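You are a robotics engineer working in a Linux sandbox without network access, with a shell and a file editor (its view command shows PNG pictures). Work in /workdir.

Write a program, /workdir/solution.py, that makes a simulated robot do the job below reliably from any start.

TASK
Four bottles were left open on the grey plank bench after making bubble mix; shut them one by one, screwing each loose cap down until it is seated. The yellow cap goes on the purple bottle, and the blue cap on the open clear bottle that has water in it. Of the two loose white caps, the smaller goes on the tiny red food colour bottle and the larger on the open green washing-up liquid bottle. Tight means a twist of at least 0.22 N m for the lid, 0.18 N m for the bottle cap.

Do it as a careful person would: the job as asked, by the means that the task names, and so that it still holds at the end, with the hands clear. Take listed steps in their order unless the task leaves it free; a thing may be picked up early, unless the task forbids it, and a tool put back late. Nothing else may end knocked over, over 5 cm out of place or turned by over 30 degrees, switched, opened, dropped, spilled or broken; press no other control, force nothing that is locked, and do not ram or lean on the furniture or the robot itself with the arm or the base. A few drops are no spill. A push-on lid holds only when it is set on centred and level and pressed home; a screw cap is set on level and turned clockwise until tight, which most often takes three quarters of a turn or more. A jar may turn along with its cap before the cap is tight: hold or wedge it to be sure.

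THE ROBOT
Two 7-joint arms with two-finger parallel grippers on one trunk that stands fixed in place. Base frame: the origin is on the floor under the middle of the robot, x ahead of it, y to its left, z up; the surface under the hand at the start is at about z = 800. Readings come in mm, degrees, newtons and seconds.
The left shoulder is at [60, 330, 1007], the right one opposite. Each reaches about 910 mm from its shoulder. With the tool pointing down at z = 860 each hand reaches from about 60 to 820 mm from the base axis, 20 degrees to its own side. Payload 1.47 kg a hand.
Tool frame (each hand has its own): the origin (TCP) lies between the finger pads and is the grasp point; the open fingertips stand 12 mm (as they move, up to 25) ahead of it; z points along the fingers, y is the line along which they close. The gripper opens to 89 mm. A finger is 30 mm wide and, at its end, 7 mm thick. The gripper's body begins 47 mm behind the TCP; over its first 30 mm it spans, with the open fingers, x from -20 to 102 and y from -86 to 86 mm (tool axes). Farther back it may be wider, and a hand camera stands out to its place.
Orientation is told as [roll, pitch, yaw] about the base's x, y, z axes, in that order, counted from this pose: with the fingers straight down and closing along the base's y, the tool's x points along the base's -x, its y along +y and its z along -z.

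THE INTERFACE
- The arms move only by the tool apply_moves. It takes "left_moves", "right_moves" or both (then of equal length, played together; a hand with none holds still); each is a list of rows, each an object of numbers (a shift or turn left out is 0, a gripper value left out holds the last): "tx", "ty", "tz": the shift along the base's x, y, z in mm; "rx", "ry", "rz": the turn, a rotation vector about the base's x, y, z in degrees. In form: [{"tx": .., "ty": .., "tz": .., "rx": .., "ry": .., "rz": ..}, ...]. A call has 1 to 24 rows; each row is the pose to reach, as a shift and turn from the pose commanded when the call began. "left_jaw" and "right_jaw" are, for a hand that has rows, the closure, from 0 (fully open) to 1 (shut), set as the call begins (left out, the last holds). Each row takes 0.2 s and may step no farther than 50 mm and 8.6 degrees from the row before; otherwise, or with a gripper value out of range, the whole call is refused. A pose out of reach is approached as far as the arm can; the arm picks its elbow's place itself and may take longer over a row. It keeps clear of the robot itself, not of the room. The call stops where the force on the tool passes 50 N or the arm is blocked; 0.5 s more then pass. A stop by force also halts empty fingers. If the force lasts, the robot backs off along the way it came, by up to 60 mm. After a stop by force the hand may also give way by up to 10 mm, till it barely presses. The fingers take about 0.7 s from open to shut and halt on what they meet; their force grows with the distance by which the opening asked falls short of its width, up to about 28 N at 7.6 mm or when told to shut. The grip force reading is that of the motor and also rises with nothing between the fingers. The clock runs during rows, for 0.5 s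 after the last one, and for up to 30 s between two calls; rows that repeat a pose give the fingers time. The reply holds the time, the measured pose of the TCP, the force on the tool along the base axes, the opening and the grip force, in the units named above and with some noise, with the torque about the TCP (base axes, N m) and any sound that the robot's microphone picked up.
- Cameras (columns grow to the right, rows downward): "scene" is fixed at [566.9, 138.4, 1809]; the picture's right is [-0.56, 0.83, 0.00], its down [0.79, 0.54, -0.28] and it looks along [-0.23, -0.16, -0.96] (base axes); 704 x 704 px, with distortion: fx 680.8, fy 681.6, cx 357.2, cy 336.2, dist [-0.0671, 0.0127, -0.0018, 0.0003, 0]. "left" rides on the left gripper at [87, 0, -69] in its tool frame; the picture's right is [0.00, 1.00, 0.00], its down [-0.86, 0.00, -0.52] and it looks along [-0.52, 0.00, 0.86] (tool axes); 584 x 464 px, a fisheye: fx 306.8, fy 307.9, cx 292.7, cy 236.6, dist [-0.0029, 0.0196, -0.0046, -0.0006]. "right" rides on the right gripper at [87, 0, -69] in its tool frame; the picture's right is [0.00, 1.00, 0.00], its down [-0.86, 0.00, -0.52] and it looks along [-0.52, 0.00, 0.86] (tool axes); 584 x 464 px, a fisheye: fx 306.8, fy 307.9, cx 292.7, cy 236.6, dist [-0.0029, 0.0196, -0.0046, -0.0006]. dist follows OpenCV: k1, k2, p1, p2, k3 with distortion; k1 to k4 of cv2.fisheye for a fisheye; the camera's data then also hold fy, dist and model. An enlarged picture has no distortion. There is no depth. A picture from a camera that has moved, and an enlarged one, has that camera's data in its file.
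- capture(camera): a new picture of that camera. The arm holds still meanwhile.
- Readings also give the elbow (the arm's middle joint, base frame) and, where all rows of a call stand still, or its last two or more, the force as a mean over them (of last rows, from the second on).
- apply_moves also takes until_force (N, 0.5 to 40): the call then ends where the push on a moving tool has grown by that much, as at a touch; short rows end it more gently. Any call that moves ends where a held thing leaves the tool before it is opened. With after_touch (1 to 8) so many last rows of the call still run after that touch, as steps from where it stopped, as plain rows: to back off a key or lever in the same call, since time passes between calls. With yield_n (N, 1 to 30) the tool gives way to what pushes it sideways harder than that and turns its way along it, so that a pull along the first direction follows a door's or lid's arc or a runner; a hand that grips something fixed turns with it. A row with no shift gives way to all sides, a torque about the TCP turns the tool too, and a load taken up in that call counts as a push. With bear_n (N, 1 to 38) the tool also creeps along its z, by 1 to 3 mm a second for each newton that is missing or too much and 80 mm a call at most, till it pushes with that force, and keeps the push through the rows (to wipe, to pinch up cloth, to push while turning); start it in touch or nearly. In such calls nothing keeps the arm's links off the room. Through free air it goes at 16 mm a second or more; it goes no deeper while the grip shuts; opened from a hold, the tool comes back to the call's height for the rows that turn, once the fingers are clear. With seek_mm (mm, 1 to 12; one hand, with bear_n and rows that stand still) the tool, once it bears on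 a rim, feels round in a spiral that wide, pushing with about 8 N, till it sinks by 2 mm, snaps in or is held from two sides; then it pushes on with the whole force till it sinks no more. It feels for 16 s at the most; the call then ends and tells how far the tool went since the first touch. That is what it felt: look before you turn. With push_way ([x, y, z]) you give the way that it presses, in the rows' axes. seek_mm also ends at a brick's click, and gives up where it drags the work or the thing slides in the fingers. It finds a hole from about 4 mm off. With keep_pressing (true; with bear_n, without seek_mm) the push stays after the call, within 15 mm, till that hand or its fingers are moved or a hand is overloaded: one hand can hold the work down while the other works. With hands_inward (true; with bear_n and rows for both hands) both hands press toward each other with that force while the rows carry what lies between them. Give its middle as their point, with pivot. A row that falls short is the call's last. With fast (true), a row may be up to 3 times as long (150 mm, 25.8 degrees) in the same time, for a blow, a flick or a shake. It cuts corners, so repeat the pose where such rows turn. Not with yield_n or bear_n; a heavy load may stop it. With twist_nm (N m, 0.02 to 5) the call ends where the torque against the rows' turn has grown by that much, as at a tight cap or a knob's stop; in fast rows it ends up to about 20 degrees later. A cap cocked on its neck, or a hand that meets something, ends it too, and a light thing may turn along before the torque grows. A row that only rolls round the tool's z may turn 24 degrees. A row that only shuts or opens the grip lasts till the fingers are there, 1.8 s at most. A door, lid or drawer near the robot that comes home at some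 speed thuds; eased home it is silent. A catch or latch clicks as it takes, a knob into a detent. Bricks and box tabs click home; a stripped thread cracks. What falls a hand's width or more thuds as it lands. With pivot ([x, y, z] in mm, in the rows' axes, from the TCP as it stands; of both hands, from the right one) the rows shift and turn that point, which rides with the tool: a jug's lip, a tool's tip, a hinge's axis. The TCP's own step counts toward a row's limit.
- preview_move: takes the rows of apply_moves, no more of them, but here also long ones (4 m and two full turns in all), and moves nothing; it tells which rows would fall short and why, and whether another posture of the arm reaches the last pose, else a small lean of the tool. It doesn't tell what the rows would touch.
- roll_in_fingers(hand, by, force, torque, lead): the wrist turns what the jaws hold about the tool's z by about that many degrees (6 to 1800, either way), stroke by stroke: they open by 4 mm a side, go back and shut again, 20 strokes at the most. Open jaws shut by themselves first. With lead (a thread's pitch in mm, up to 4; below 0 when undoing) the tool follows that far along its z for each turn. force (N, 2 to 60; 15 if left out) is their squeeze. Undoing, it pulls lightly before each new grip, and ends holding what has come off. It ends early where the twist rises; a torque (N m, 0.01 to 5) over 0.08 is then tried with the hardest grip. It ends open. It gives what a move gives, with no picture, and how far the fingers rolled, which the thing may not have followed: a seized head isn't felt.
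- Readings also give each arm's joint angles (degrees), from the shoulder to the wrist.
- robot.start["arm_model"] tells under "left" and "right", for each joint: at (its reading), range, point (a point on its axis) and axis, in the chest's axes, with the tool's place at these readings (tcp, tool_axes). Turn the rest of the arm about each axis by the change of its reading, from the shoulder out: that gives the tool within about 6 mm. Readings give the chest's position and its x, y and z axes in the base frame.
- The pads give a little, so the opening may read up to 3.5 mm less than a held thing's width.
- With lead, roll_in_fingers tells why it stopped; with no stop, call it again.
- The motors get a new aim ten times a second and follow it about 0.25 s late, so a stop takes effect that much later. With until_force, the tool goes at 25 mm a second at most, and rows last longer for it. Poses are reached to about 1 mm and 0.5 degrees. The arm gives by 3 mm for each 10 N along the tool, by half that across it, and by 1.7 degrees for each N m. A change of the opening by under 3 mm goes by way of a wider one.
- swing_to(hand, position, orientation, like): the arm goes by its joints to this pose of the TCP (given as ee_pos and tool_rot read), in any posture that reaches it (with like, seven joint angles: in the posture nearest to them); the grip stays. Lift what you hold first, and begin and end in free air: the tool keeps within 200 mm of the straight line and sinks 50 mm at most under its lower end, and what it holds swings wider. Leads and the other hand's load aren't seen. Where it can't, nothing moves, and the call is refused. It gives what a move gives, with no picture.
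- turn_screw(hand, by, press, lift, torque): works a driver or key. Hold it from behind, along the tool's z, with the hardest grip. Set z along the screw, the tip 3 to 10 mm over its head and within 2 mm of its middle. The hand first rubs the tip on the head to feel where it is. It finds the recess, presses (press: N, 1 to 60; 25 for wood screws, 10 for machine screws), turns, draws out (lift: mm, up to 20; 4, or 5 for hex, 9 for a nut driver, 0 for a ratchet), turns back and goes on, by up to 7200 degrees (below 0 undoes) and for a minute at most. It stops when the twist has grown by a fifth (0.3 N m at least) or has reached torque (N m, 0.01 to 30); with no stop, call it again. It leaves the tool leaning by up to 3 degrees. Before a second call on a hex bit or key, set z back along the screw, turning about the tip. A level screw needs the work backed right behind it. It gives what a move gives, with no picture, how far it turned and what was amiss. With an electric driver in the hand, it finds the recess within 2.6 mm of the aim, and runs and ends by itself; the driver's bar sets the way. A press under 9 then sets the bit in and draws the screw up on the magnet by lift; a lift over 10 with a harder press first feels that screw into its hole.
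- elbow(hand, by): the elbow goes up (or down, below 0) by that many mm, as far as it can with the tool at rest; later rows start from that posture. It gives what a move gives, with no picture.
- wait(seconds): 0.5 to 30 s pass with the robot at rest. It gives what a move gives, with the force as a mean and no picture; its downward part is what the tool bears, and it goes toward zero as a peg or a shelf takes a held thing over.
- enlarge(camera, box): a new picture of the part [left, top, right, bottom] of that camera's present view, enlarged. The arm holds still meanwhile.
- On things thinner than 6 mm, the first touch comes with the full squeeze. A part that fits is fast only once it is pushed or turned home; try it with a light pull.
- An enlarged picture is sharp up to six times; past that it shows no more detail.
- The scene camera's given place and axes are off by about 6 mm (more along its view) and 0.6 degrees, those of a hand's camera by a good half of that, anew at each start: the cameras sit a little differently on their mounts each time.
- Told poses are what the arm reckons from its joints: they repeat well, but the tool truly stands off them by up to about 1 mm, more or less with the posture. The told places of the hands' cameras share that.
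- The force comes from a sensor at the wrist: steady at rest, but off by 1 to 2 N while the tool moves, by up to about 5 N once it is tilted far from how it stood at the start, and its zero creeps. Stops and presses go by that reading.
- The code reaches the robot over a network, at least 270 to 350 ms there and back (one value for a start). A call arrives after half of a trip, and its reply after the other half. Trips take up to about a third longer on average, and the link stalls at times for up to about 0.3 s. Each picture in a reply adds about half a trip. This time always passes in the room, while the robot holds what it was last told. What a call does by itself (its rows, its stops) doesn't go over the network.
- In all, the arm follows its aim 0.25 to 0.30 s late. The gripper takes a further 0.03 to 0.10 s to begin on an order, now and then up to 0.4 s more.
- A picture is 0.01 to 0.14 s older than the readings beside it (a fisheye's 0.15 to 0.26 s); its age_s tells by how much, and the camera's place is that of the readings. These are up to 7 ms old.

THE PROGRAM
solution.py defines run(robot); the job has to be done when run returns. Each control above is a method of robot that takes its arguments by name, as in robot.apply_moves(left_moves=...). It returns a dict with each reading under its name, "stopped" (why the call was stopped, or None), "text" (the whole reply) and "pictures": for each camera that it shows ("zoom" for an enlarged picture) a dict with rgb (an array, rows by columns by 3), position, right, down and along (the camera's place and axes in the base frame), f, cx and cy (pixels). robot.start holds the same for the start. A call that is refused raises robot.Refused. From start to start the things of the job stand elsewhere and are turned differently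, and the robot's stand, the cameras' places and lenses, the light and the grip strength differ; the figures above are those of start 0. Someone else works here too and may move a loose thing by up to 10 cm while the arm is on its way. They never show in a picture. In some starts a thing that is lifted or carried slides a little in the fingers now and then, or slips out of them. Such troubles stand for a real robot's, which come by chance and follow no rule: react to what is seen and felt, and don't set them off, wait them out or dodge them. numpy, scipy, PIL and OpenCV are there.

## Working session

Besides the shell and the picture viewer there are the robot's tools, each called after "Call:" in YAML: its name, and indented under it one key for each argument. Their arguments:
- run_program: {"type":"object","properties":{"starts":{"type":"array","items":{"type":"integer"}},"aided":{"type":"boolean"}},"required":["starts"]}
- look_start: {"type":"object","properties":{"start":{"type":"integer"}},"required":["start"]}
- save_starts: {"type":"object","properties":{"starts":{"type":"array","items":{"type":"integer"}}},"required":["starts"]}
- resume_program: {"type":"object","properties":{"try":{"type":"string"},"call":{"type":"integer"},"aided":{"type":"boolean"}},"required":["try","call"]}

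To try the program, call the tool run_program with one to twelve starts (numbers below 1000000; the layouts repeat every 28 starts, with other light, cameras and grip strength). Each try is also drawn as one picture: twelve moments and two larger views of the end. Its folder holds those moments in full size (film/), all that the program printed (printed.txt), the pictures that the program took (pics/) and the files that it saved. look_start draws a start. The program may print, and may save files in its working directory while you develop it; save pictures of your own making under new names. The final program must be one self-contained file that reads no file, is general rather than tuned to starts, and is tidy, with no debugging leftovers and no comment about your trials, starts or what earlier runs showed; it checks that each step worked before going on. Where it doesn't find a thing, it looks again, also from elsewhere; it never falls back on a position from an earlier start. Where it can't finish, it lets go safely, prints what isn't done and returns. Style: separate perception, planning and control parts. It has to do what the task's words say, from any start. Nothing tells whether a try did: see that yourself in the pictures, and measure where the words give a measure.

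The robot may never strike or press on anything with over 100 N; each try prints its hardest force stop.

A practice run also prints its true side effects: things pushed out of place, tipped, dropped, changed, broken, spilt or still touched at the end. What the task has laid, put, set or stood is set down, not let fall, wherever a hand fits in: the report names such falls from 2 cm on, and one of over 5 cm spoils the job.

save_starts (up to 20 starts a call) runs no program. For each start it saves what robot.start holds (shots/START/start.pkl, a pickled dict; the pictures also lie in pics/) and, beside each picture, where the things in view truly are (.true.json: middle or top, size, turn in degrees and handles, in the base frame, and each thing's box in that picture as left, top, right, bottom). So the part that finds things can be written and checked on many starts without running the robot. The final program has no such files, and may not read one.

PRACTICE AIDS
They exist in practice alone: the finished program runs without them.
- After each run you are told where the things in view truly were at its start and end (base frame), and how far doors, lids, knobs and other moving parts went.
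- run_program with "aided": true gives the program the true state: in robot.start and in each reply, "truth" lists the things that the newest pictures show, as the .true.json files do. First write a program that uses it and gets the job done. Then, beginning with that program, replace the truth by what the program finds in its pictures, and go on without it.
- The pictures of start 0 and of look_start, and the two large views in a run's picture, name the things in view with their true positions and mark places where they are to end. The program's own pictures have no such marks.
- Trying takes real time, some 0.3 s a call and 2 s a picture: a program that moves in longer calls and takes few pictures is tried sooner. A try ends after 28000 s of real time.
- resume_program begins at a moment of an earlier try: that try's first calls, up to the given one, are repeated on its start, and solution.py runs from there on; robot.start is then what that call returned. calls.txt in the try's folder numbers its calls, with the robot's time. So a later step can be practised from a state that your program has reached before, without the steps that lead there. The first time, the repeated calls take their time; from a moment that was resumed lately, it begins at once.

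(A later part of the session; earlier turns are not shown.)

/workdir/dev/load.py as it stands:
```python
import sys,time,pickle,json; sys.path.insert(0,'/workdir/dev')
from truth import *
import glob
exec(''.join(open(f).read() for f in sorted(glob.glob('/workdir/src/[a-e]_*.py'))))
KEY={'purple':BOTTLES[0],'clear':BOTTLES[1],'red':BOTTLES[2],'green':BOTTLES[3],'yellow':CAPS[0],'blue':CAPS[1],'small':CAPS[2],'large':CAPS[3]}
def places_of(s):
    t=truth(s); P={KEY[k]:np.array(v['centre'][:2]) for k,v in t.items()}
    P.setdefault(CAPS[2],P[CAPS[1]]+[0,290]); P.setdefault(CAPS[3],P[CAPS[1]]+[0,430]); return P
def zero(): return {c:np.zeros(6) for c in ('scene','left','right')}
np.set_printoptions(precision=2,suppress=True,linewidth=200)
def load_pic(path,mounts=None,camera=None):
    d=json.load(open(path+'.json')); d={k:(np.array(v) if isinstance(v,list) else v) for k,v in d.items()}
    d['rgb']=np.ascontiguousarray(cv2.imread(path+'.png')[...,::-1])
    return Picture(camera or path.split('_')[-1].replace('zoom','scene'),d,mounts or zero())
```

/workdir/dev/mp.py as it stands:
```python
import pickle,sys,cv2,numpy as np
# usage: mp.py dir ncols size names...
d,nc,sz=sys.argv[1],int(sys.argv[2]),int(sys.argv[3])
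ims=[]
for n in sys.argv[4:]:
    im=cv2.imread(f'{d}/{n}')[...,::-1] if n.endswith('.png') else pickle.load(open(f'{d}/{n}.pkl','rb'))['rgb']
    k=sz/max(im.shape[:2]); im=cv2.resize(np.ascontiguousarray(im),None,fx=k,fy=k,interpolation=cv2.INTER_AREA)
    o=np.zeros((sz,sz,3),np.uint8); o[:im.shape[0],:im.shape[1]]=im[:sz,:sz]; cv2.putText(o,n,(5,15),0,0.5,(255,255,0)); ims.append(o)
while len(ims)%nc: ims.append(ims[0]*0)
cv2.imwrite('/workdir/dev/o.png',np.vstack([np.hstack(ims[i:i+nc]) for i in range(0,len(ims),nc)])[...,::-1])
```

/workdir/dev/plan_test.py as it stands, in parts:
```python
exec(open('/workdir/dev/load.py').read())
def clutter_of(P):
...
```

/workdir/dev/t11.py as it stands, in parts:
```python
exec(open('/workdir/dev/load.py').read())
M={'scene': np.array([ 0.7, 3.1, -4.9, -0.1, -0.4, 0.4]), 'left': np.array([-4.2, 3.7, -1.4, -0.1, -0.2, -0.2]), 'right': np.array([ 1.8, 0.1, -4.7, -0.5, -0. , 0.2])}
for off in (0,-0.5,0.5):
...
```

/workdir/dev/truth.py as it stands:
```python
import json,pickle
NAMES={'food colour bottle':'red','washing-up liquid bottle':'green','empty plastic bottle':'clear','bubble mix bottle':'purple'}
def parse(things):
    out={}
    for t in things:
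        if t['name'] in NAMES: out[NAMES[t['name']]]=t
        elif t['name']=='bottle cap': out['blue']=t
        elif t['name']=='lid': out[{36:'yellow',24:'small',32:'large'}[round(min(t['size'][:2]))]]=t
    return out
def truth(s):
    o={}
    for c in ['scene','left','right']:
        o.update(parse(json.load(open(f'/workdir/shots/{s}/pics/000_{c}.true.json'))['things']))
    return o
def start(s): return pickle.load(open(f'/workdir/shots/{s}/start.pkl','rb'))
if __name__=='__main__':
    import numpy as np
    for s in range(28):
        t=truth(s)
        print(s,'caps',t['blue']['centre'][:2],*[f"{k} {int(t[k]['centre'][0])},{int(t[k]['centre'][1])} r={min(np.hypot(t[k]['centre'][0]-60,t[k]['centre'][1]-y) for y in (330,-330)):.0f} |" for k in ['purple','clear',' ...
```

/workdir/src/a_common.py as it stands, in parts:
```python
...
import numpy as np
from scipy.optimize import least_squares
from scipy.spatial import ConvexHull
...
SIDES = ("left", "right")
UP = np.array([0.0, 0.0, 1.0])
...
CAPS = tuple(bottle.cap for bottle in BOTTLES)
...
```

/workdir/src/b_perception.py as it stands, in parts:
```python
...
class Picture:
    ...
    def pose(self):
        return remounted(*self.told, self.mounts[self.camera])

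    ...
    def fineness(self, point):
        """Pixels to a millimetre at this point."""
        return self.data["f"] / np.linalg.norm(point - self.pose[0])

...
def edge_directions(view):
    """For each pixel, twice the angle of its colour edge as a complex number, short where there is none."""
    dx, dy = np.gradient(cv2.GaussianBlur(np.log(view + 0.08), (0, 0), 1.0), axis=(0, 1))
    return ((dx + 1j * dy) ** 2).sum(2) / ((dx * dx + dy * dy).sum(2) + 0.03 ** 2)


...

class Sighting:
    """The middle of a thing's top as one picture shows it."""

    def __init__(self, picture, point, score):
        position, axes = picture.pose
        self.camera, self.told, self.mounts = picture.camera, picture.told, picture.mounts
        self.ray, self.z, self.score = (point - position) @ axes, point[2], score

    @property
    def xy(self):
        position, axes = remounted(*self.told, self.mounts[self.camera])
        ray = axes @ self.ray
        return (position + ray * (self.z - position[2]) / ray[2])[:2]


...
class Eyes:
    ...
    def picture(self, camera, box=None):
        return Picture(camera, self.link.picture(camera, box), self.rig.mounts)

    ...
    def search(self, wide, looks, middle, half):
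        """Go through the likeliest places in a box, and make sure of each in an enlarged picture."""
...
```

View /workdir/dev/o.png

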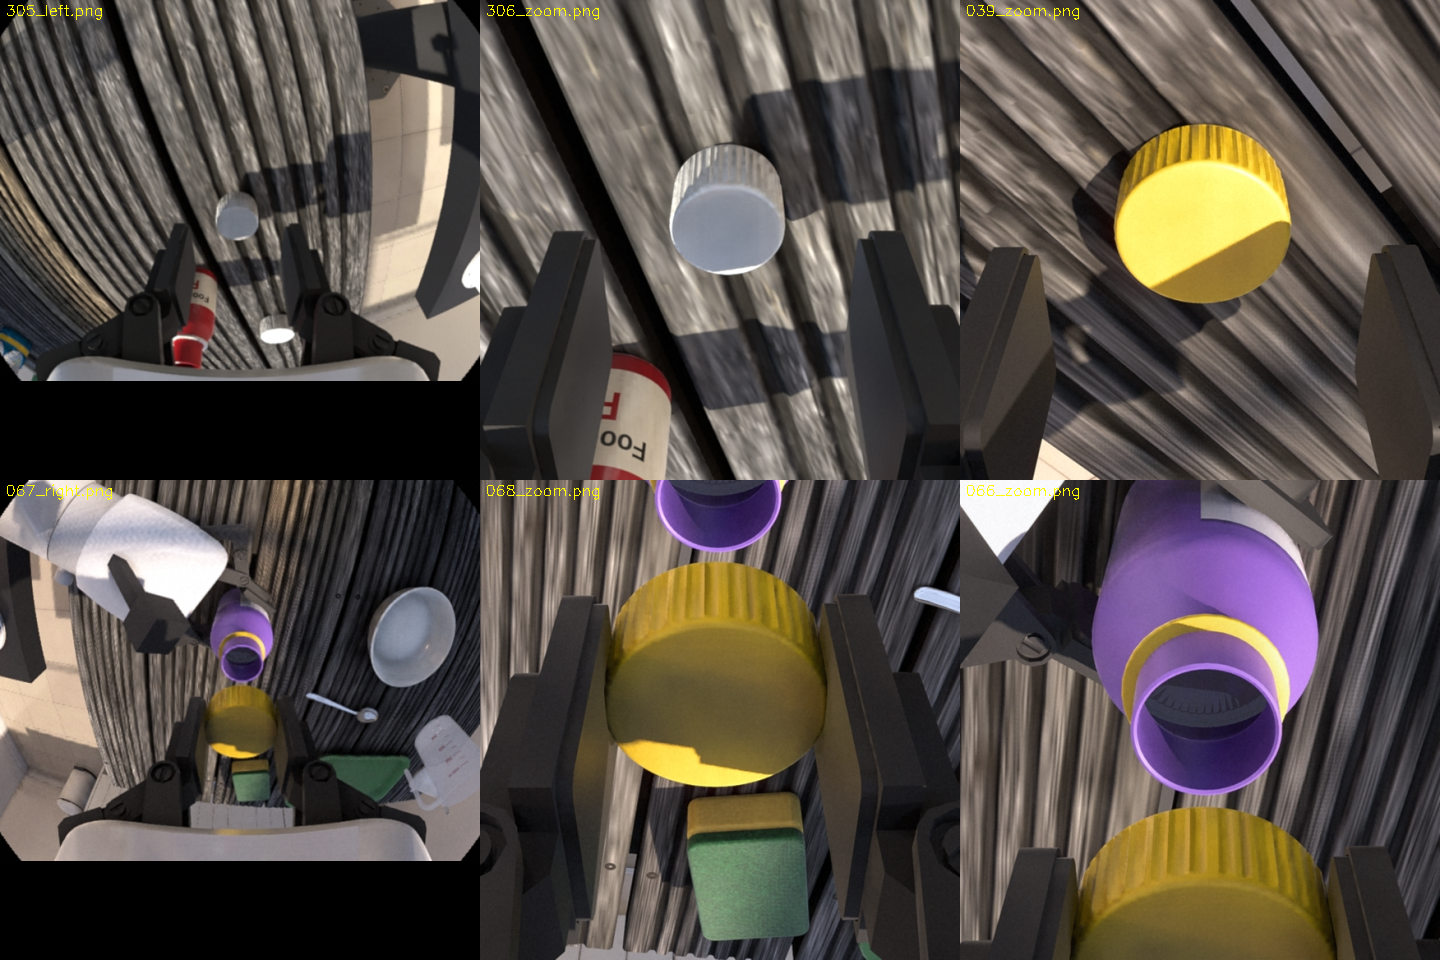

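```bash
cd /workdir && python dev/truth.py; grep -l seek_mm dev/*.py runs/*/solution.py; cat dev/x4.py | head -70
```

```text
0 caps [390.0, -230.0] purple 488,-300 r=429 | clear 497,-138 r=477 | green 489,98 r=488 | red 627,134 r=600 |
1 caps [440.0, -230.0] purple 588,-241 r=535 | clear 672,-27 r=683 | green 577,-11 r=607 | red 487,115 r=478 |
2 caps [390.0, -230.0] purple 492,-239 r=441 | clear 498,-18 r=538 | green 652,35 r=661 | red 574,210 r=528 |
3 caps [490.0, -180.0] purple 594,-275 r=537 | clear 604,-40 r=616 | green 771,92 r=750 | red 782,219 r=730 |
4 caps [440.0, -280.0] purple 630,-244 r=576 | clear 653,-75 r=646 | green 516,-54 r=533 | red 659,131 r=631 |
5 caps [490.0, -230.0] purple 591,-308 r=531 | clear 577,-131 r=554 | green 716,48 r=714 | red 721,170 r=680 |
6 caps [440.0, -230.0] purple 672,-266 r=615 | clear 634,-68 r=631 | green 727,-9 r=740 | red 740,220 r=689 |
7 caps [440.0, -280.0] purple 576,-269 r=520 | clear 638,-80 r=630 | green 700,34 r=705 | red 570,84 r=566 |
8 caps [440.0, -230.0] purple 635,-243 r=582 | clear 640,-96 r=625 | green 638,53 r=641 | red 660,146 r=628 |
9 caps [390.0, -230.0] purple 576,-246 r=523 | clear 615,-46 r=623 | green 444,104 r=446 | red 572,295 r=513 |
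10 caps [390.0, -230.0] purple 599,-224 r=549 | clear 658,-70 r=652 | green 612,119 r=591 | red 614,266 r=558 |
11 caps [440.0, -230.0] purple 662,-268 r=605 | clear 648,-49 r=652 | green 500,-15 r=541 | red 662,120 r=638 |
12 caps [440.0, -180.0] purple 662,-160 r=626 | clear 641,12 r=662 | green 525,186 r=487 | red 541,264 r=486 |
13 caps [440.0, -230.0] purple 536,-265 r=480 | clear 605,-60 r=608 | green 501,93 r=501 | red 562,194 r=520 |
14 caps [390.0, -180.0] purple 532,-186 r=493 | clear 609,-60 r=612 | green 702,107 r=680 | red 591,122 r=570 |
15 caps [440.0, -280.0] purple 567,-339 r=507 | clear 625,-176 r=586 | green 679,-75 r=669 | red 630,123 r=606 |
16 caps [490.0, -280.0] purple 705,-266 r=648 | clear 721,-96 r=701 | green 655,99 r=638 | red 549,186 r=510 |
17 caps [440.0, -230.0] purple 515,-235 r=465 | clear 575,-115 r=558 | green 629,-6 r=655 | red 628,236 r=576 |
18 caps [390.0, -230.0] purple 597,-224 r=547 | clear 507,-116 r=496 | green 615,-50 r=622 | red 521,87 r=521 |
19 caps [390.0, -180.0] purple 536,-163 r=504 | clear 646,-3 r=671 | green 489,154 r=464 | red 416,315 r=356 |
20 caps [390.0, -280.0] purple 574,-230 r=524 | clear 509,-110 r=500 | green 630,-48 r=636 | red 441,113 r=438 |
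21 caps [490.0, -180.0] purple 638,-231 r=586 | clear 684,-33 r=691 | green 797,87 r=776 | red 609,188 r=567 |
22 caps [440.0, -180.0] purple 576,-171 r=540 | clear 580,-85 r=575 | green 619,102 r=604 | red 535,149 r=508 |
23 caps [440.0, -230.0] purple 628,-247 r=574 | clear 670,-97 r=653 | green 615,-21 r=635 | red 676,178 r=634 |
24 caps [490.0, -280.0] purple 721,-299 r=662 | clear 806,-79 r=787 | green 792,25 r=793 | red 731,217 r=680 |
25 caps [390.0, -180.0] purple 601,-166 r=565 | clear 467,-25 r=509 | green 584,176 r=546 | red 595,272 r=538 |
26 caps [440.0, -230.0] purple 596,-225 r=546 | clear 537,-107 r=527 | green 698,-10 r=714 | red 640,165 r=603 |
27 caps [390.0, -180.0] purple 584,-299 r=525 | clear 571,-95 r=562 | green 694,78 r=682 | red 476,234 r=427 |
dev/x1.py
runs/016_start2/solution.py
SOFT=True
def run(robot):
    link=Link(robot); pl=Planner(robot.start); H={s:Hand(link,s,pl.arms[s]) for s in SIDES}
    for h in H.values():
        p=pl.rest(h.side); h.swing(p,tool_axes(0.),h.arm.pointing_down(p,0.))
    link.picture('scene'); P={k:np.array(v['centre'][:2]) for k,v in _T.items()}
    for cap in CAPS[:2]:
        link.picture('scene'); P={k:np.array(v['centre'][:2]) for k,v in _T.items()}
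        h=H['right']; pk=pl.pick(h.side,cap,P)
        if not pk: continue
        xy=P[cap]; h.face(at(xy,TRAVEL_Z),pk.heading,opening=pk.opening); link.picture(h.side); xy=np.array(_T[cap]['centre'][:2])
        h.go(at(xy,cap.top+CAP_GRIP)); h.open_to(2*cap.radius-2.5 if SOFT else 0.); link.picture(h.side)
        last=[np.array([0,0,20.])]; t0=_NOW[0]; f=h.reading('finger_force')
        def log(w):
            r=(np.array(_T[cap]['centre'])-h.position)@h.axes
            if np.linalg.norm(r-last[0])>1.8: note(cap.name,w,'after %.0fs'%(_NOW[0]-t0),r,'tilt',_T[cap].get('tilt'),'w',h.opening,f,h.position,round(h.heading))
            last[0]=r
        try:
            for z in (870,940,1045): h.go(at(xy,z)); log('lift')
            for k in range(6):
                h.face(at(xy+[120,0],1045),pk.heading); log('out')
                h.face(at(xy,1045),pk.heading); log('back')
            h.go(at(xy,cap.top+CAP_GRIP+14)); log('down'); h.touch_down(at(xy,cap.top+5),3.); log('touch')
        except Setback as e:
            log('setback'); p=h.position; h.face(pl.rest(h.side),0.); link.picture('scene'); note(cap.name,'ends',cap,'hand',p); return
        h.open_to(pk.opening); h.rise(TRAVEL_Z); h.face(pl.rest(h.side),0.)
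```

```bash
cd /workdir && for d in runs/019_start* runs/020_start*; do echo "== $d"; grep -n "HEARD\|STOPPED\|slid\|SLID\|JUMP" $d/printed.txt | cut -c1-200 | head -8; done; head -c 1500 runs/020_start16/printed.txt
```

```text
== runs/019_start1
== runs/019_start10
== runs/019_start11
== runs/019_start12
== runs/019_start15
== runs/019_start16
== runs/019_start18
== runs/019_start20
== runs/019_start21
== runs/019_start6
1:[12 25s] JUMP yellow cap [440.0, -89.0, 1024.0] [460.0, -248.0, 815.0] 28 hands [[350.1, 477.9, 1109.9], [560.3, -90.0, 1044.6]]
2:[12 25s] HEARD thud
3:[12 25s] STOPPED apply_moves stopped in row 4 (right hand): the held thing left the tool; the commanded pose is now the measured one
6:[18 35s] JUMP blue cap [440.0, -230.0, 807.0] [417.0, -156.0, 807.0] 0 hands [[350.0, 478.0, 1109.9], [440.7, -230.9, 842.9]]
7:[18 35s] JUMP yellow cap [460.0, -248.0, 815.0] [574.0, -63.0, 818.0] 90 hands [[350.0, 478.0, 1109.9], [440.7, -230.9, 842.9]]
8:[18 35s] STOPPED apply_moves stopped in row 6 (right hand): the force on the tool passed its limit at 50 N (the readings are from after the stop); the commanded pose is now the measured one
== runs/019_start8
== runs/019_start9
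== runs/020_start1
== runs/020_start16
1:[17 28s] JUMP yellow cap [489.0, -140.0, 1023.0] [594.0, -101.0, 808.0] 180 hands [[350.3, 478.0, 1110.3], [610.6, -140.0, 1044.9]]
2:[17 28s] HEARD thud
4:[18 29s] STOPPED apply_moves stopped in row 1 (right hand): the held thing left the tool; the commanded pose is now the measured one
== runs/020_start18
== runs/020_start22
== runs/020_start23
== runs/020_start24
1:[47 78s] JUMP blue cap [491.0, -280.0, 1026.0] [601.0, -280.0, 807.0] 0 hands [[350.3, 478.4, 1109.8], [609.8, -279.7, 1044.3]]
2:[47 78s] HEARD thud
4:[48 79s] STOPPED apply_moves stopped in row 1 (right hand): the held thing left the tool; the commanded pose is now the measured one
== runs/020_start25
== runs/020_start6
1:[44 76s] JUMP blue cap [560.0, -230.0, 1024.0] [369.0, -108.0, 807.0] 180 hands [[350.1, 478.4, 1110.2], [440.0, -230.1, 1044.9]]
2:[44 76s] HEARD thud
3:[44 76s] STOPPED apply_moves stopped in row 4 (right hand): the held thing left the tool; the commanded pose is now the measured one
[17 28s] JUMP yellow cap [489.0, -140.0, 1023.0] [594.0, -101.0, 808.0] 180 hands [[350.3, 478.0, 1110.3], [610.6, -140.0, 1044.9]]
[17 28s] HEARD thud
[17 28s] yellow cap out after 14s [ 0.3 -43.6 236.7] tilt 180 w 32.6 6.6 [ 610.6 -140. 1044.9] 24
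[18 29s] STOPPED apply_moves stopped in row 1 (right hand): the held thing left the tool; the commanded pose is now the measured one
[18 29s] yellow cap setback after 15s [ 3.1 -45.8 232.2] tilt 180 w 32.6 6.6 [ 610.8 -142.8 1040.4] 24
[19 32s] off [ 0.7 -2.8 -4.1] 0.7
[20 33s] off [ 0.4 -3. -4.1] 0.7
[22 35s] yellow cap ends <yel [ 594. -101.  808.] y104.0 t180> hand [ 610.8 -142.8 1040.4]
```

```bash
cd /workdir && for d in runs/019_start* runs/020_start*; do echo "== $d"; cut -c1-150 $d/printed.txt | head -8; done; grep -n "seek" -B6 -A8 dev/x1.py; grep -n -i "seek\|spiral\|sank\|felt" runs/016_start2/printed.txt | cut -c1-400 | head
```

```text
== runs/019_start1
[9 18s] yellow cap lift after 2s [-0.4 -0.9 22. ] tilt 0 w 35.5 [439.9 -90.1 871. ]
[50 97s] blue cap down after 35s [ 0.  0.1 15.7] tilt 0 w 30.0 [ 440. -229.9 840.7]
== runs/019_start10
== runs/019_start11
== runs/019_start12
== runs/019_start15
== runs/019_start16
[34 62s] blue cap lift after 3s [ 0.1 -0.6 17.7] tilt 0 w 30.1 [ 490. -279.6 939.7]
== runs/019_start18
[10 17s] yellow cap lift after 3s [ 0.8 0.1 17. ] tilt 0 w 35.3 [390.3 -90.4 940. ]
[13 19s] yellow cap lift after 6s [ 1.2 0.4 14.8] tilt 0 w 35.3 [ 389.8 -90.4 1044.8]
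== runs/019_start20
== runs/019_start21
== runs/019_start6
[12 25s] JUMP yellow cap [440.0, -89.0, 1024.0] [460.0, -248.0, 815.0] 28 hands [[350.1, 477.9, 1109.9], [560.3, -90.0, 1044.6]]
[12 25s] HEARD thud
[12 25s] STOPPED apply_moves stopped in row 4 (right hand): the held thing left the tool; the commanded pose is now the measured one
[12 25s] yellow cap setback after 8s [-168.9  79.3 230. ] tilt 28 w 0.0 [ 560.3 -90. 1044.6]
[14 28s] yellow cap ends <yel [ 460. -248.  815.] y-41.0 t28> hand [ 560.3 -90. 1044.5]
[18 35s] JUMP blue cap [440.0, -230.0, 807.0] [417.0, -156.0, 807.0] 0 hands [[350.0, 478.0, 1109.9], [440.7, -230.9, 842.9]]
[18 35s] JUMP yellow cap [460.0, -248.0, 815.0] [574.0, -63.0, 818.0] 90 hands [[350.0, 478.0, 1109.9], [440.7, -230.9, 842.9]]
[18 35s] STOPPED apply_moves stopped in row 6 (right hand): the force on the tool passed its limit at 50 N (the readings are from after the stop); the
== runs/019_start8
== runs/019_start9
== runs/020_start1
[25 42s] yellow cap down after 28s [ 0.2 -0.8 25. ] tilt 0 w 35.2 6.8 [439.5 -89.6 843. ] 52
[44 72s] blue cap back after 15s [-1. -0.4 18.2] tilt 0 w 30.0 10.9 [ 440.1 -230. 1045.2] 25
[45 73s] blue cap out after 17s [-0.7 -0.2 14.1] tilt 1 w 29.5 10.9 [ 559.8 -229.9 1045.1] 25
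== runs/020_start16
[17 28s] JUMP yellow cap [489.0, -140.0, 1023.0] [594.0, -101.0, 808.0] 180 hands [[350.3, 478.0, 1110.3], [610.6, -140.0, 1044.9]]
[17 28s] HEARD thud
[17 28s] yellow cap out after 14s [ 0.3 -43.6 236.7] tilt 180 w 32.6 6.6 [ 610.6 -140. 1044.9] 24
[18 29s] STOPPED apply_moves stopped in row 1 (right hand): the held thing left the tool; the commanded pose is now the measured one
[18 29s] yellow cap setback after 15s [ 3.1 -45.8 232.2] tilt 180 w 32.6 6.6 [ 610.8 -142.8 1040.4] 24
[19 32s] off [ 0.7 -2.8 -4.1] 0.7
[20 33s] off [ 0.4 -3. -4.1] 0.7
[22 35s] yellow cap ends <yel [ 594. -101.  808.] y104.0 t180> hand [ 610.8 -142.8 1040.4]
== runs/020_start18
[18 29s] yellow cap back after 15s [-0.4 0. 24.7] tilt 0 w 35.3 5.5 [ 390.3 -89.7 1045.7] 36
[26 43s] yellow cap touch after 29s [-0.3 0.4 22.7] tilt 0 w 35.3 5.5 [390. -89.5 831.7] 36
== runs/020_start22
== runs/020_start23
[52 92s] blue cap touch after 30s [ 0.4 -0.9 18.2] tilt 0 w 29.9 8.4 [ 439.8 -230.  826.2] 15
== runs/020_start24
[47 78s] JUMP blue cap [491.0, -280.0, 1026.0] [601.0, -280.0, 807.0] 0 hands [[350.3, 478.4, 1109.8], [609.8, -279.7, 1044.3]]
[47 78s] HEARD thud
[47 78s] blue cap out after 20s [ -8.4 -1.6 237.3] tilt 0 w 26.9 7.7 [ 609.8 -279.7 1044.3] 7
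[48 79s] STOPPED apply_moves stopped in row 1 (right hand): the held thing left the tool; the commanded pose is now the measured one
[50 82s] blue cap ends <blu [ 601. -280.  807.] y-86.0 t0> hand [ 609.4 -280.6 1045.8]
== runs/020_start25
== runs/020_start6
[44 76s] JUMP blue cap [560.0, -230.0, 1024.0] [369.0, -108.0, 807.0] 180 hands [[350.1, 478.4, 1110.2], [440.0, -230.1, 1044.9]]
[44 76s] HEARD thud
[44 76s] STOPPED apply_moves stopped in row 4 (right hand): the held thing left the tool; the commanded pose is now the measured one
[44 76s] blue cap setback after 16s [ -38. -136.3 237.8] tilt 180 w 28.1 8.6 [ 440. -230.1 1044.9] 15
[46 79s] blue cap ends <blu [ 369. -108.  807.] y122.0 t180> hand [ 440. -230.1 1044.9]
6-    h=Hand(link,'right',A()); b=BOTTLES[0]; xy=np.array([492.2,-239.7]); seat=b.top+SEAT_RISE+CAP_GRIP; ax=tool_axes(101.8)
7-    for off in [(0,0),(1,0),(-1,0),(0,1),(0,-1),(2,0),(-2,0),(0,2),(0,-2)]:
8-        h.go(at(xy+off,seat+13),ax,within=0.25); p0=h.position
9-        h.shift([0,0,-9],step=3,until_force=3)
10-        note(off,p0-at(xy,seat),h.position-at(xy,seat),h.reading('wrist_force'),time.time()-t0)
11-    h.go(at(xy+[2.5,1],seat+13),ax,within=0.25); h.shift([0,0,-9],step=3,until_force=3)
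12:    r=link.call('apply_moves',right_moves=[{}]*3,bear_n=6,seek_mm=4); note(r['stopped'],r['text'][:300],h.position-at(xy,seat),h.reading('wrist_force'),b,b.cap,time.time()-t0)
13-    r=link.call('apply_moves',right_moves=[{'rz':-15*i} for i in range(1,13)],bear_n=4,twist_nm=0.1); note(r['stopped'],h.position-at(xy,seat),h.reading('wrist_force'),time.time()-t0)
14-    h.open_to(46); h.play([[0,0,0,0,0,22.5*i] for i in range(1,9)]); note(h.position-at(xy,seat),h.heading); h.shut()
15-    h.play([[0,0,-3*8*i/360,0,0,-8*i] for i in range(1,23)],twist_nm=0.08); note(h.heading,h.reading('ft_torque')*100,time.time()-t0)
16-    for i in range(14):
17-        h.play([[0,0,0,0,0,-3]]*2); note(round(h.heading,1),h.reading('ft_torque')*100,b,b.cap)
18-    note(time.time()-t0)
```

```bash
cd /workdir && cut -c1-220 runs/018_start0/printed.txt | sed -n 11,40p; python - <<'E'
import sys; sys.path.insert(0,'dev')
exec(open('dev/load.py').read())
s=start(0); m=s['arm_model']['left']
for k in m: print(k,m[k])
E
```

```text
[26 42s] PLAN purple bottle left -6.0 [ 486. -299.7] [ 94.1 -85.9]
[32 49s] sight yellow cap (([390. , -90.3]), 0.9) [389.4 -90. ] <yel [390. -90. 808.] y-90.0 t0>
[34 54s] picked [389.8 -90.3 829. ] 35.7 <yel [390. -90. 808.] y-90.0 t0>
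[35 56s] lifted [ 389.9 -90. 1045.5] 35.7 <yel [ 390.  -90. 1024.] y-90.0 t0>
[39 66s] off [  0.4  0.1 -158.9] 0.1
[40 67s] off [  0.3  0.1 -158.8] 0.1
[41 68s] off [  0.2  0. -155.6] 0.2
[49 84s] put down [389.6 -94.7 829.2] <yel [390. -94. 808.] y-11.0 t0>
Setback: the left hand does not get to [ 438. -295.  923.].
[51 89s] state <pur [ 488. -300.  866.] y-113.0 t0> <yel [390. -94. 808.] y-11.0 t0>
[52 89s] PLAN purple bottle left -6.0 [ 486. -299.7] [ 94.1 -85.9]
[57 96s] sight yellow cap (([389.7, -93.4]), 0.82) [389.6 -94.7] <yel [390. -94. 808.] y-11.0 t0>
[59 100s] picked [389.7 -93.2 828.8] 35.7 <yel [390. -94. 808.] y-11.0 t0>
[60 102s] lifted [ 389.9 -93.2 1045.2] 35.7 <yel [ 390.  -94. 1025.] y-11.0 t0>
[64 112s] off [ -0.1  -0.1 -160.3] 0.1
[65 114s] off [ -0.2  0. -158.9] 0.1
[66 115s] off [ -0.2  -0.2 -157.8] 0.1
[74 131s] put down [389.7 -94.6 828.2] <yel [390. -96. 808.] y-11.0 t0>
Setback: the left hand does not get to [ 438. -295.  923.].
[76 136s] state <pur [ 488. -300.  866.] y-113.0 t0> <yel [390. -96. 808.] y-11.0 t0>
[77 136s] PLAN purple bottle left -6.0 [ 486. -299.7] [ 94.1 -85.9]
[82 143s] sight yellow cap (([390.4, -94.8]), 0.83) [389.6 -94.7] <yel [390. -96. 808.] y-11.0 t0>
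[84 147s] picked [390.3 -95.3 829.2] 35.7 <yel [391. -96. 808.] y-11.0 t0>
[85 149s] lifted [ 390.8 -94.7 1045.4] 35.7 <yel [ 391.  -95. 1024.] y-11.0 t0>
[89 158s] off [ -0.4  0.4 -156.8] 0.1
[90 159s] off [ -0.2  0. -157.5] 0.1
[91 160s] off [ -0.2  0. -157.4] 0.0
[99 176s] put down [389.6 -94.4 828.8] <yel [390. -95. 808.] y-11.0 t0>
Setback: the left hand does not get to [ 438. -295.  923.].
[101 181s] state <pur [ 488. -300.  866.] y-113.0 t0> <yel [390. -95. 808.] y-11.0 t0>
at [54.15, -14.75, -16.51, 89.04, -4.26, 105.03, -142.94]
range [[-175.0, 175.0], [-116.0, 118.0], [-175.0, 175.0], [-3.0, 181.0], [-175.0, 175.0], [-95.0, 178.0], [-175.0, 175.0]]
point [[60.0, 330.0, 0.0], [60.0, 330.0, 0.0], [16.3, 390.5, 283.3], [56.9, 359.7, 296.2], [308.3, 177.3, 459.9], [308.3, 177.3, 459.9], [369.0, 131.4, 363.0]]
axis [[0.0, 0.0, -1.0], [0.8105, 0.5857, 0.0], [0.1491, -0.2063, -0.9671], [0.6162, 0.7843, -0.0723], [-0.7707, 0.5816, -0.2603], [0.6024, 0.7982, -0.0006], [-0.0005, 0.0011, 1.0]]
slides [False, False, False, False, False, False, False]
tcp [369.1, 131.3, 213.2]
tool_axes [[-1.0, -0.0003, -0.0005], [-0.0003, 1.0, -0.0011], [0.0005, -0.0011, -1.0]]
```

```bash
cd /workdir && ls runs/018_start0/film; python dev/mp.py runs/018_start0/film 3 500 $(ls runs/018_start0/film | sed -n '2,4p')
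```

```text
00_0s.png
01_32s.png
02_64s.png
03_93s.png
04_129s.png
05_167s.png
06_196s.png
07_263s.png
08_317s.png
09_364s.png
10_407s.png
11_409s.png
```

View /workdir/dev/o.png

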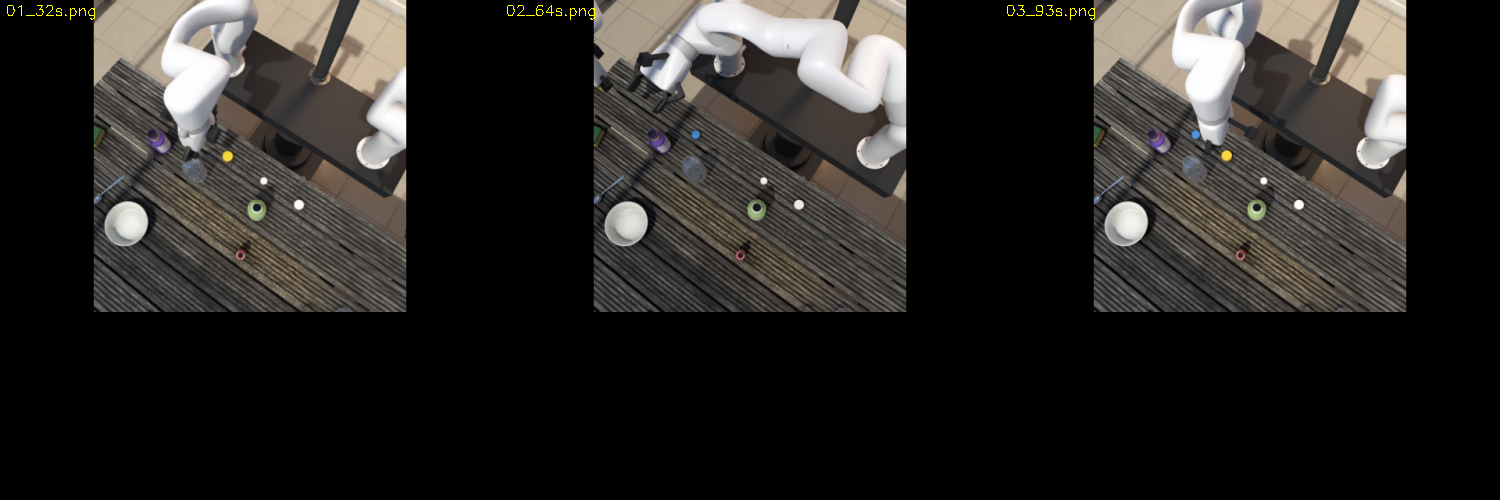

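```bash
cd /workdir && python - <<'E'
import re
p='src/b_perception.py'; s=open(p).read()
s=s.replace('''class Sighting:
''','''def outlines(cap, centres, axes, eye):
    """Closed rows of points round a cap as the camera sees it, one for each pose (middle and axis)."""
    along = ((eye - centres) * axes).sum(1, keepdims=True)
    toward = eye - centres - along * axes
    distance = np.linalg.norm(toward, axis=1, keepdims=True) + 1e-6
    toward, near = toward / distance, np.where(along < 0.0, -axes, axes)
    graze = np.arccos(np.minimum(cap.radius / distance, 1.0))
    corners, steps = [0, 16, 20, 40, 44], np.arange(45)
    angle = graze * np.interp(steps, corners, [-1, 1, 1, -1, -1]) + np.interp(steps, corners, [0, 0, 0, 1, 1]) * 2 * np.pi
    height = np.interp(steps, corners, [-1, -1, 1, 1, -1]) * (cap.height / 2 - 0.3)
    out = np.cos(angle)[..., None] * toward[:, None] + np.sin(angle)[..., None] * np.cross(near, toward)[:, None]
    return centres[:, None] + (cap.radius - 0.25) * out + height[:, None] * near[:, None]


def best_pose(picture, cap, centres, axes, scale):
    """Of many poses of a cap, the one (score, middle, axis) whose outline the picture shows best."""
    centres, axes = (poses.reshape(-1, 3) for poses in np.broadcast_arrays(centres, axes))
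    zoom = scale / picture.fineness(centres.mean(0))
    image = cv2.resize(picture.data["rgb"], None, fx=zoom, fy=zoom, interpolation=cv2.INTER_AREA)
    edges = edge_directions(image.astype(np.float32) / 255.0)
    pixels = (picture.pixels(outlines(cap, centres, axes, picture.pose[0])) + 0.5) * zoom - 0.5
    column, row = np.moveaxis((pixels[:, 1:] + pixels[:, :-1]) / 2, -1, 0)
    seen = map_coordinates(edges, [row, column], order=1)
    run = np.diff(pixels[..., 1] + 1j * pixels[..., 0])
    scores = -(seen * np.exp(-2j * np.angle(run)) * np.abs(run)).real.sum(1) / np.abs(run).sum(1)
    best = scores.argmax()
    return float(scores[best]), centres[best], axes[best]


def grid(middle, half, step):
    """Level places round a point."""
    steps = np.arange(-half, half + step / 2, step)
    return middle + np.stack(np.broadcast_arrays(steps[:, None], steps[None], 0.0), -1).reshape(-1, 3)


class Sighting:
''')
open(p,'w').write(s)
p='src/a_common.py'; s=open(p).read()
s=s.replace("from scipy.optimize","from scipy.ndimage import map_coordinates\nfrom scipy.optimize")
open(p,'w').write(s)
E
cat > dev/t14.py <<'E'
exec(open('/workdir/dev/load.py').read())
import re,os
for run in ['018_start0','018_start1','018_start3','018_start6','017_start3']:
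    d='/workdir/runs/'+run
    txt=open(d+'/printed.txt').read().splitlines()
    held=[l for l in txt if '] held ' in l]
    ml=[l for l in txt if "{'scene'" in l]
    m=zero()
    if ml: m={k:np.array(v) for k,v in eval(ml[0].split('] ',1)[1]).items()}
    zs=sorted(glob.glob(d+'/pics/*_zoom.png')); allp=sorted(glob.glob(d+'/pics/*.png'))
    cand=[]
    for z in zs:
        prev=allp[allp.index(z)-1]; side=prev.split('_')[-1][:-4]
        if side not in SIDES: continue
        p=load_pic(z[:-4],m,side); w=load_pic(prev[:-4],m,side)
        A=w.told[1]@np.linalg.inv(np.array([[0,1,0],[-.857,0,-.515],[-.515,0,.857]]).T); tcp=w.told[0]-A@[87,0,-69]
        if np.linalg.norm(p.pixels(tcp+13*A[:,2])-p.size/2)<25: cand.append((z,p,tcp,A))
    for l,(z,p,tcp,A) in zip(held,cand):
        t=re.search(r'<(\w+) \[(.*?)\] y\S+ t(\S+)>',l); c=np.array(t[2].split(),float)
        w=float(l.split('] ')[-2].split(' <')[0]); cap=min(CAPS,key=lambda k:abs(2*k.radius-w))
        if w<10: continue
        t0=time.time(); res=[]
        for dz in np.arange(-9,9.1,.5):
            res.append((*best_pose(p,cap,grid(tcp+A[:,2]*(13+cap.height/2+dz),6,.4),UP,3.0)[:2],dz))
        sc,cen,dz=max(res,key=lambda r:r[0])
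        print(run,os.path.basename(z),cap.name[:5],'fit',round(sc,2),(cen-tcp)@A,'true',(c-tcp)@A,t[3],'nominal',round(res[18][0],2),p.size,round(time.time()-t0,1))
E
OMP_NUM_THREADS=1 python dev/t14.py
```

```text
018_start1 068_zoom.png yello fit 0.75 [ 0.79  0.13 19.5 ] true [ 1.26  0.73 19.06] 0 nominal 0.64 [584 584] 0.5
018_start3 067_zoom.png yello fit 0.77 [ 1.15  0.52 21.51] true [ 2.23  0.99 20.38] 0 nominal 0.74 [584 584] 0.5
018_start3 129_zoom.png blue  fit 0.71 [ 0.54 -0.17 22.  ] true [ 2.22  1.06 19.84] 0 nominal 0.63 [584 584] 0.5
018_start3 231_zoom.png small fit 0.71 [ 0.81  0.37 21.01] true [ 2.3   0.34 20.37] 0 nominal 0.71 [584 584] 0.5
018_start3 320_zoom.png small fit 0.58 [ 1.26  0.05 21.5 ] true [ 0.87  0.18 20.83] 0 nominal 0.56 [584 584] 0.5
018_start3 400_zoom.png large fit 0.69 [-0.3   0.26 22.51] true [ 0.57  1.12 20.99] 0 nominal 0.63 [584 584] 0.5
018_start6 067_zoom.png yello fit 0.73 [-0.  0. 21.] true [ 0.57 -0.69 20.74] 2 nominal 0.73 [584 584] 0.5
018_start6 172_zoom.png blue  fit 0.76 [ 2.15  0.11 12.  ] true [ 1.27 -0.6  12.68] 0 nominal 0.42 [584 584] 0.5
018_start6 244_zoom.png small fit 0.69 [ 1.44  0.12 20.51] true [-0.54 -0.82 21.83] 0 nominal 0.66 [584 584] 0.5
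018_start6 368_zoom.png large fit 0.76 [ 1.78  0.2  20.51] true [ 1.5  -1.31 21.69] 0 nominal 0.71 [584 584] 0.5
```

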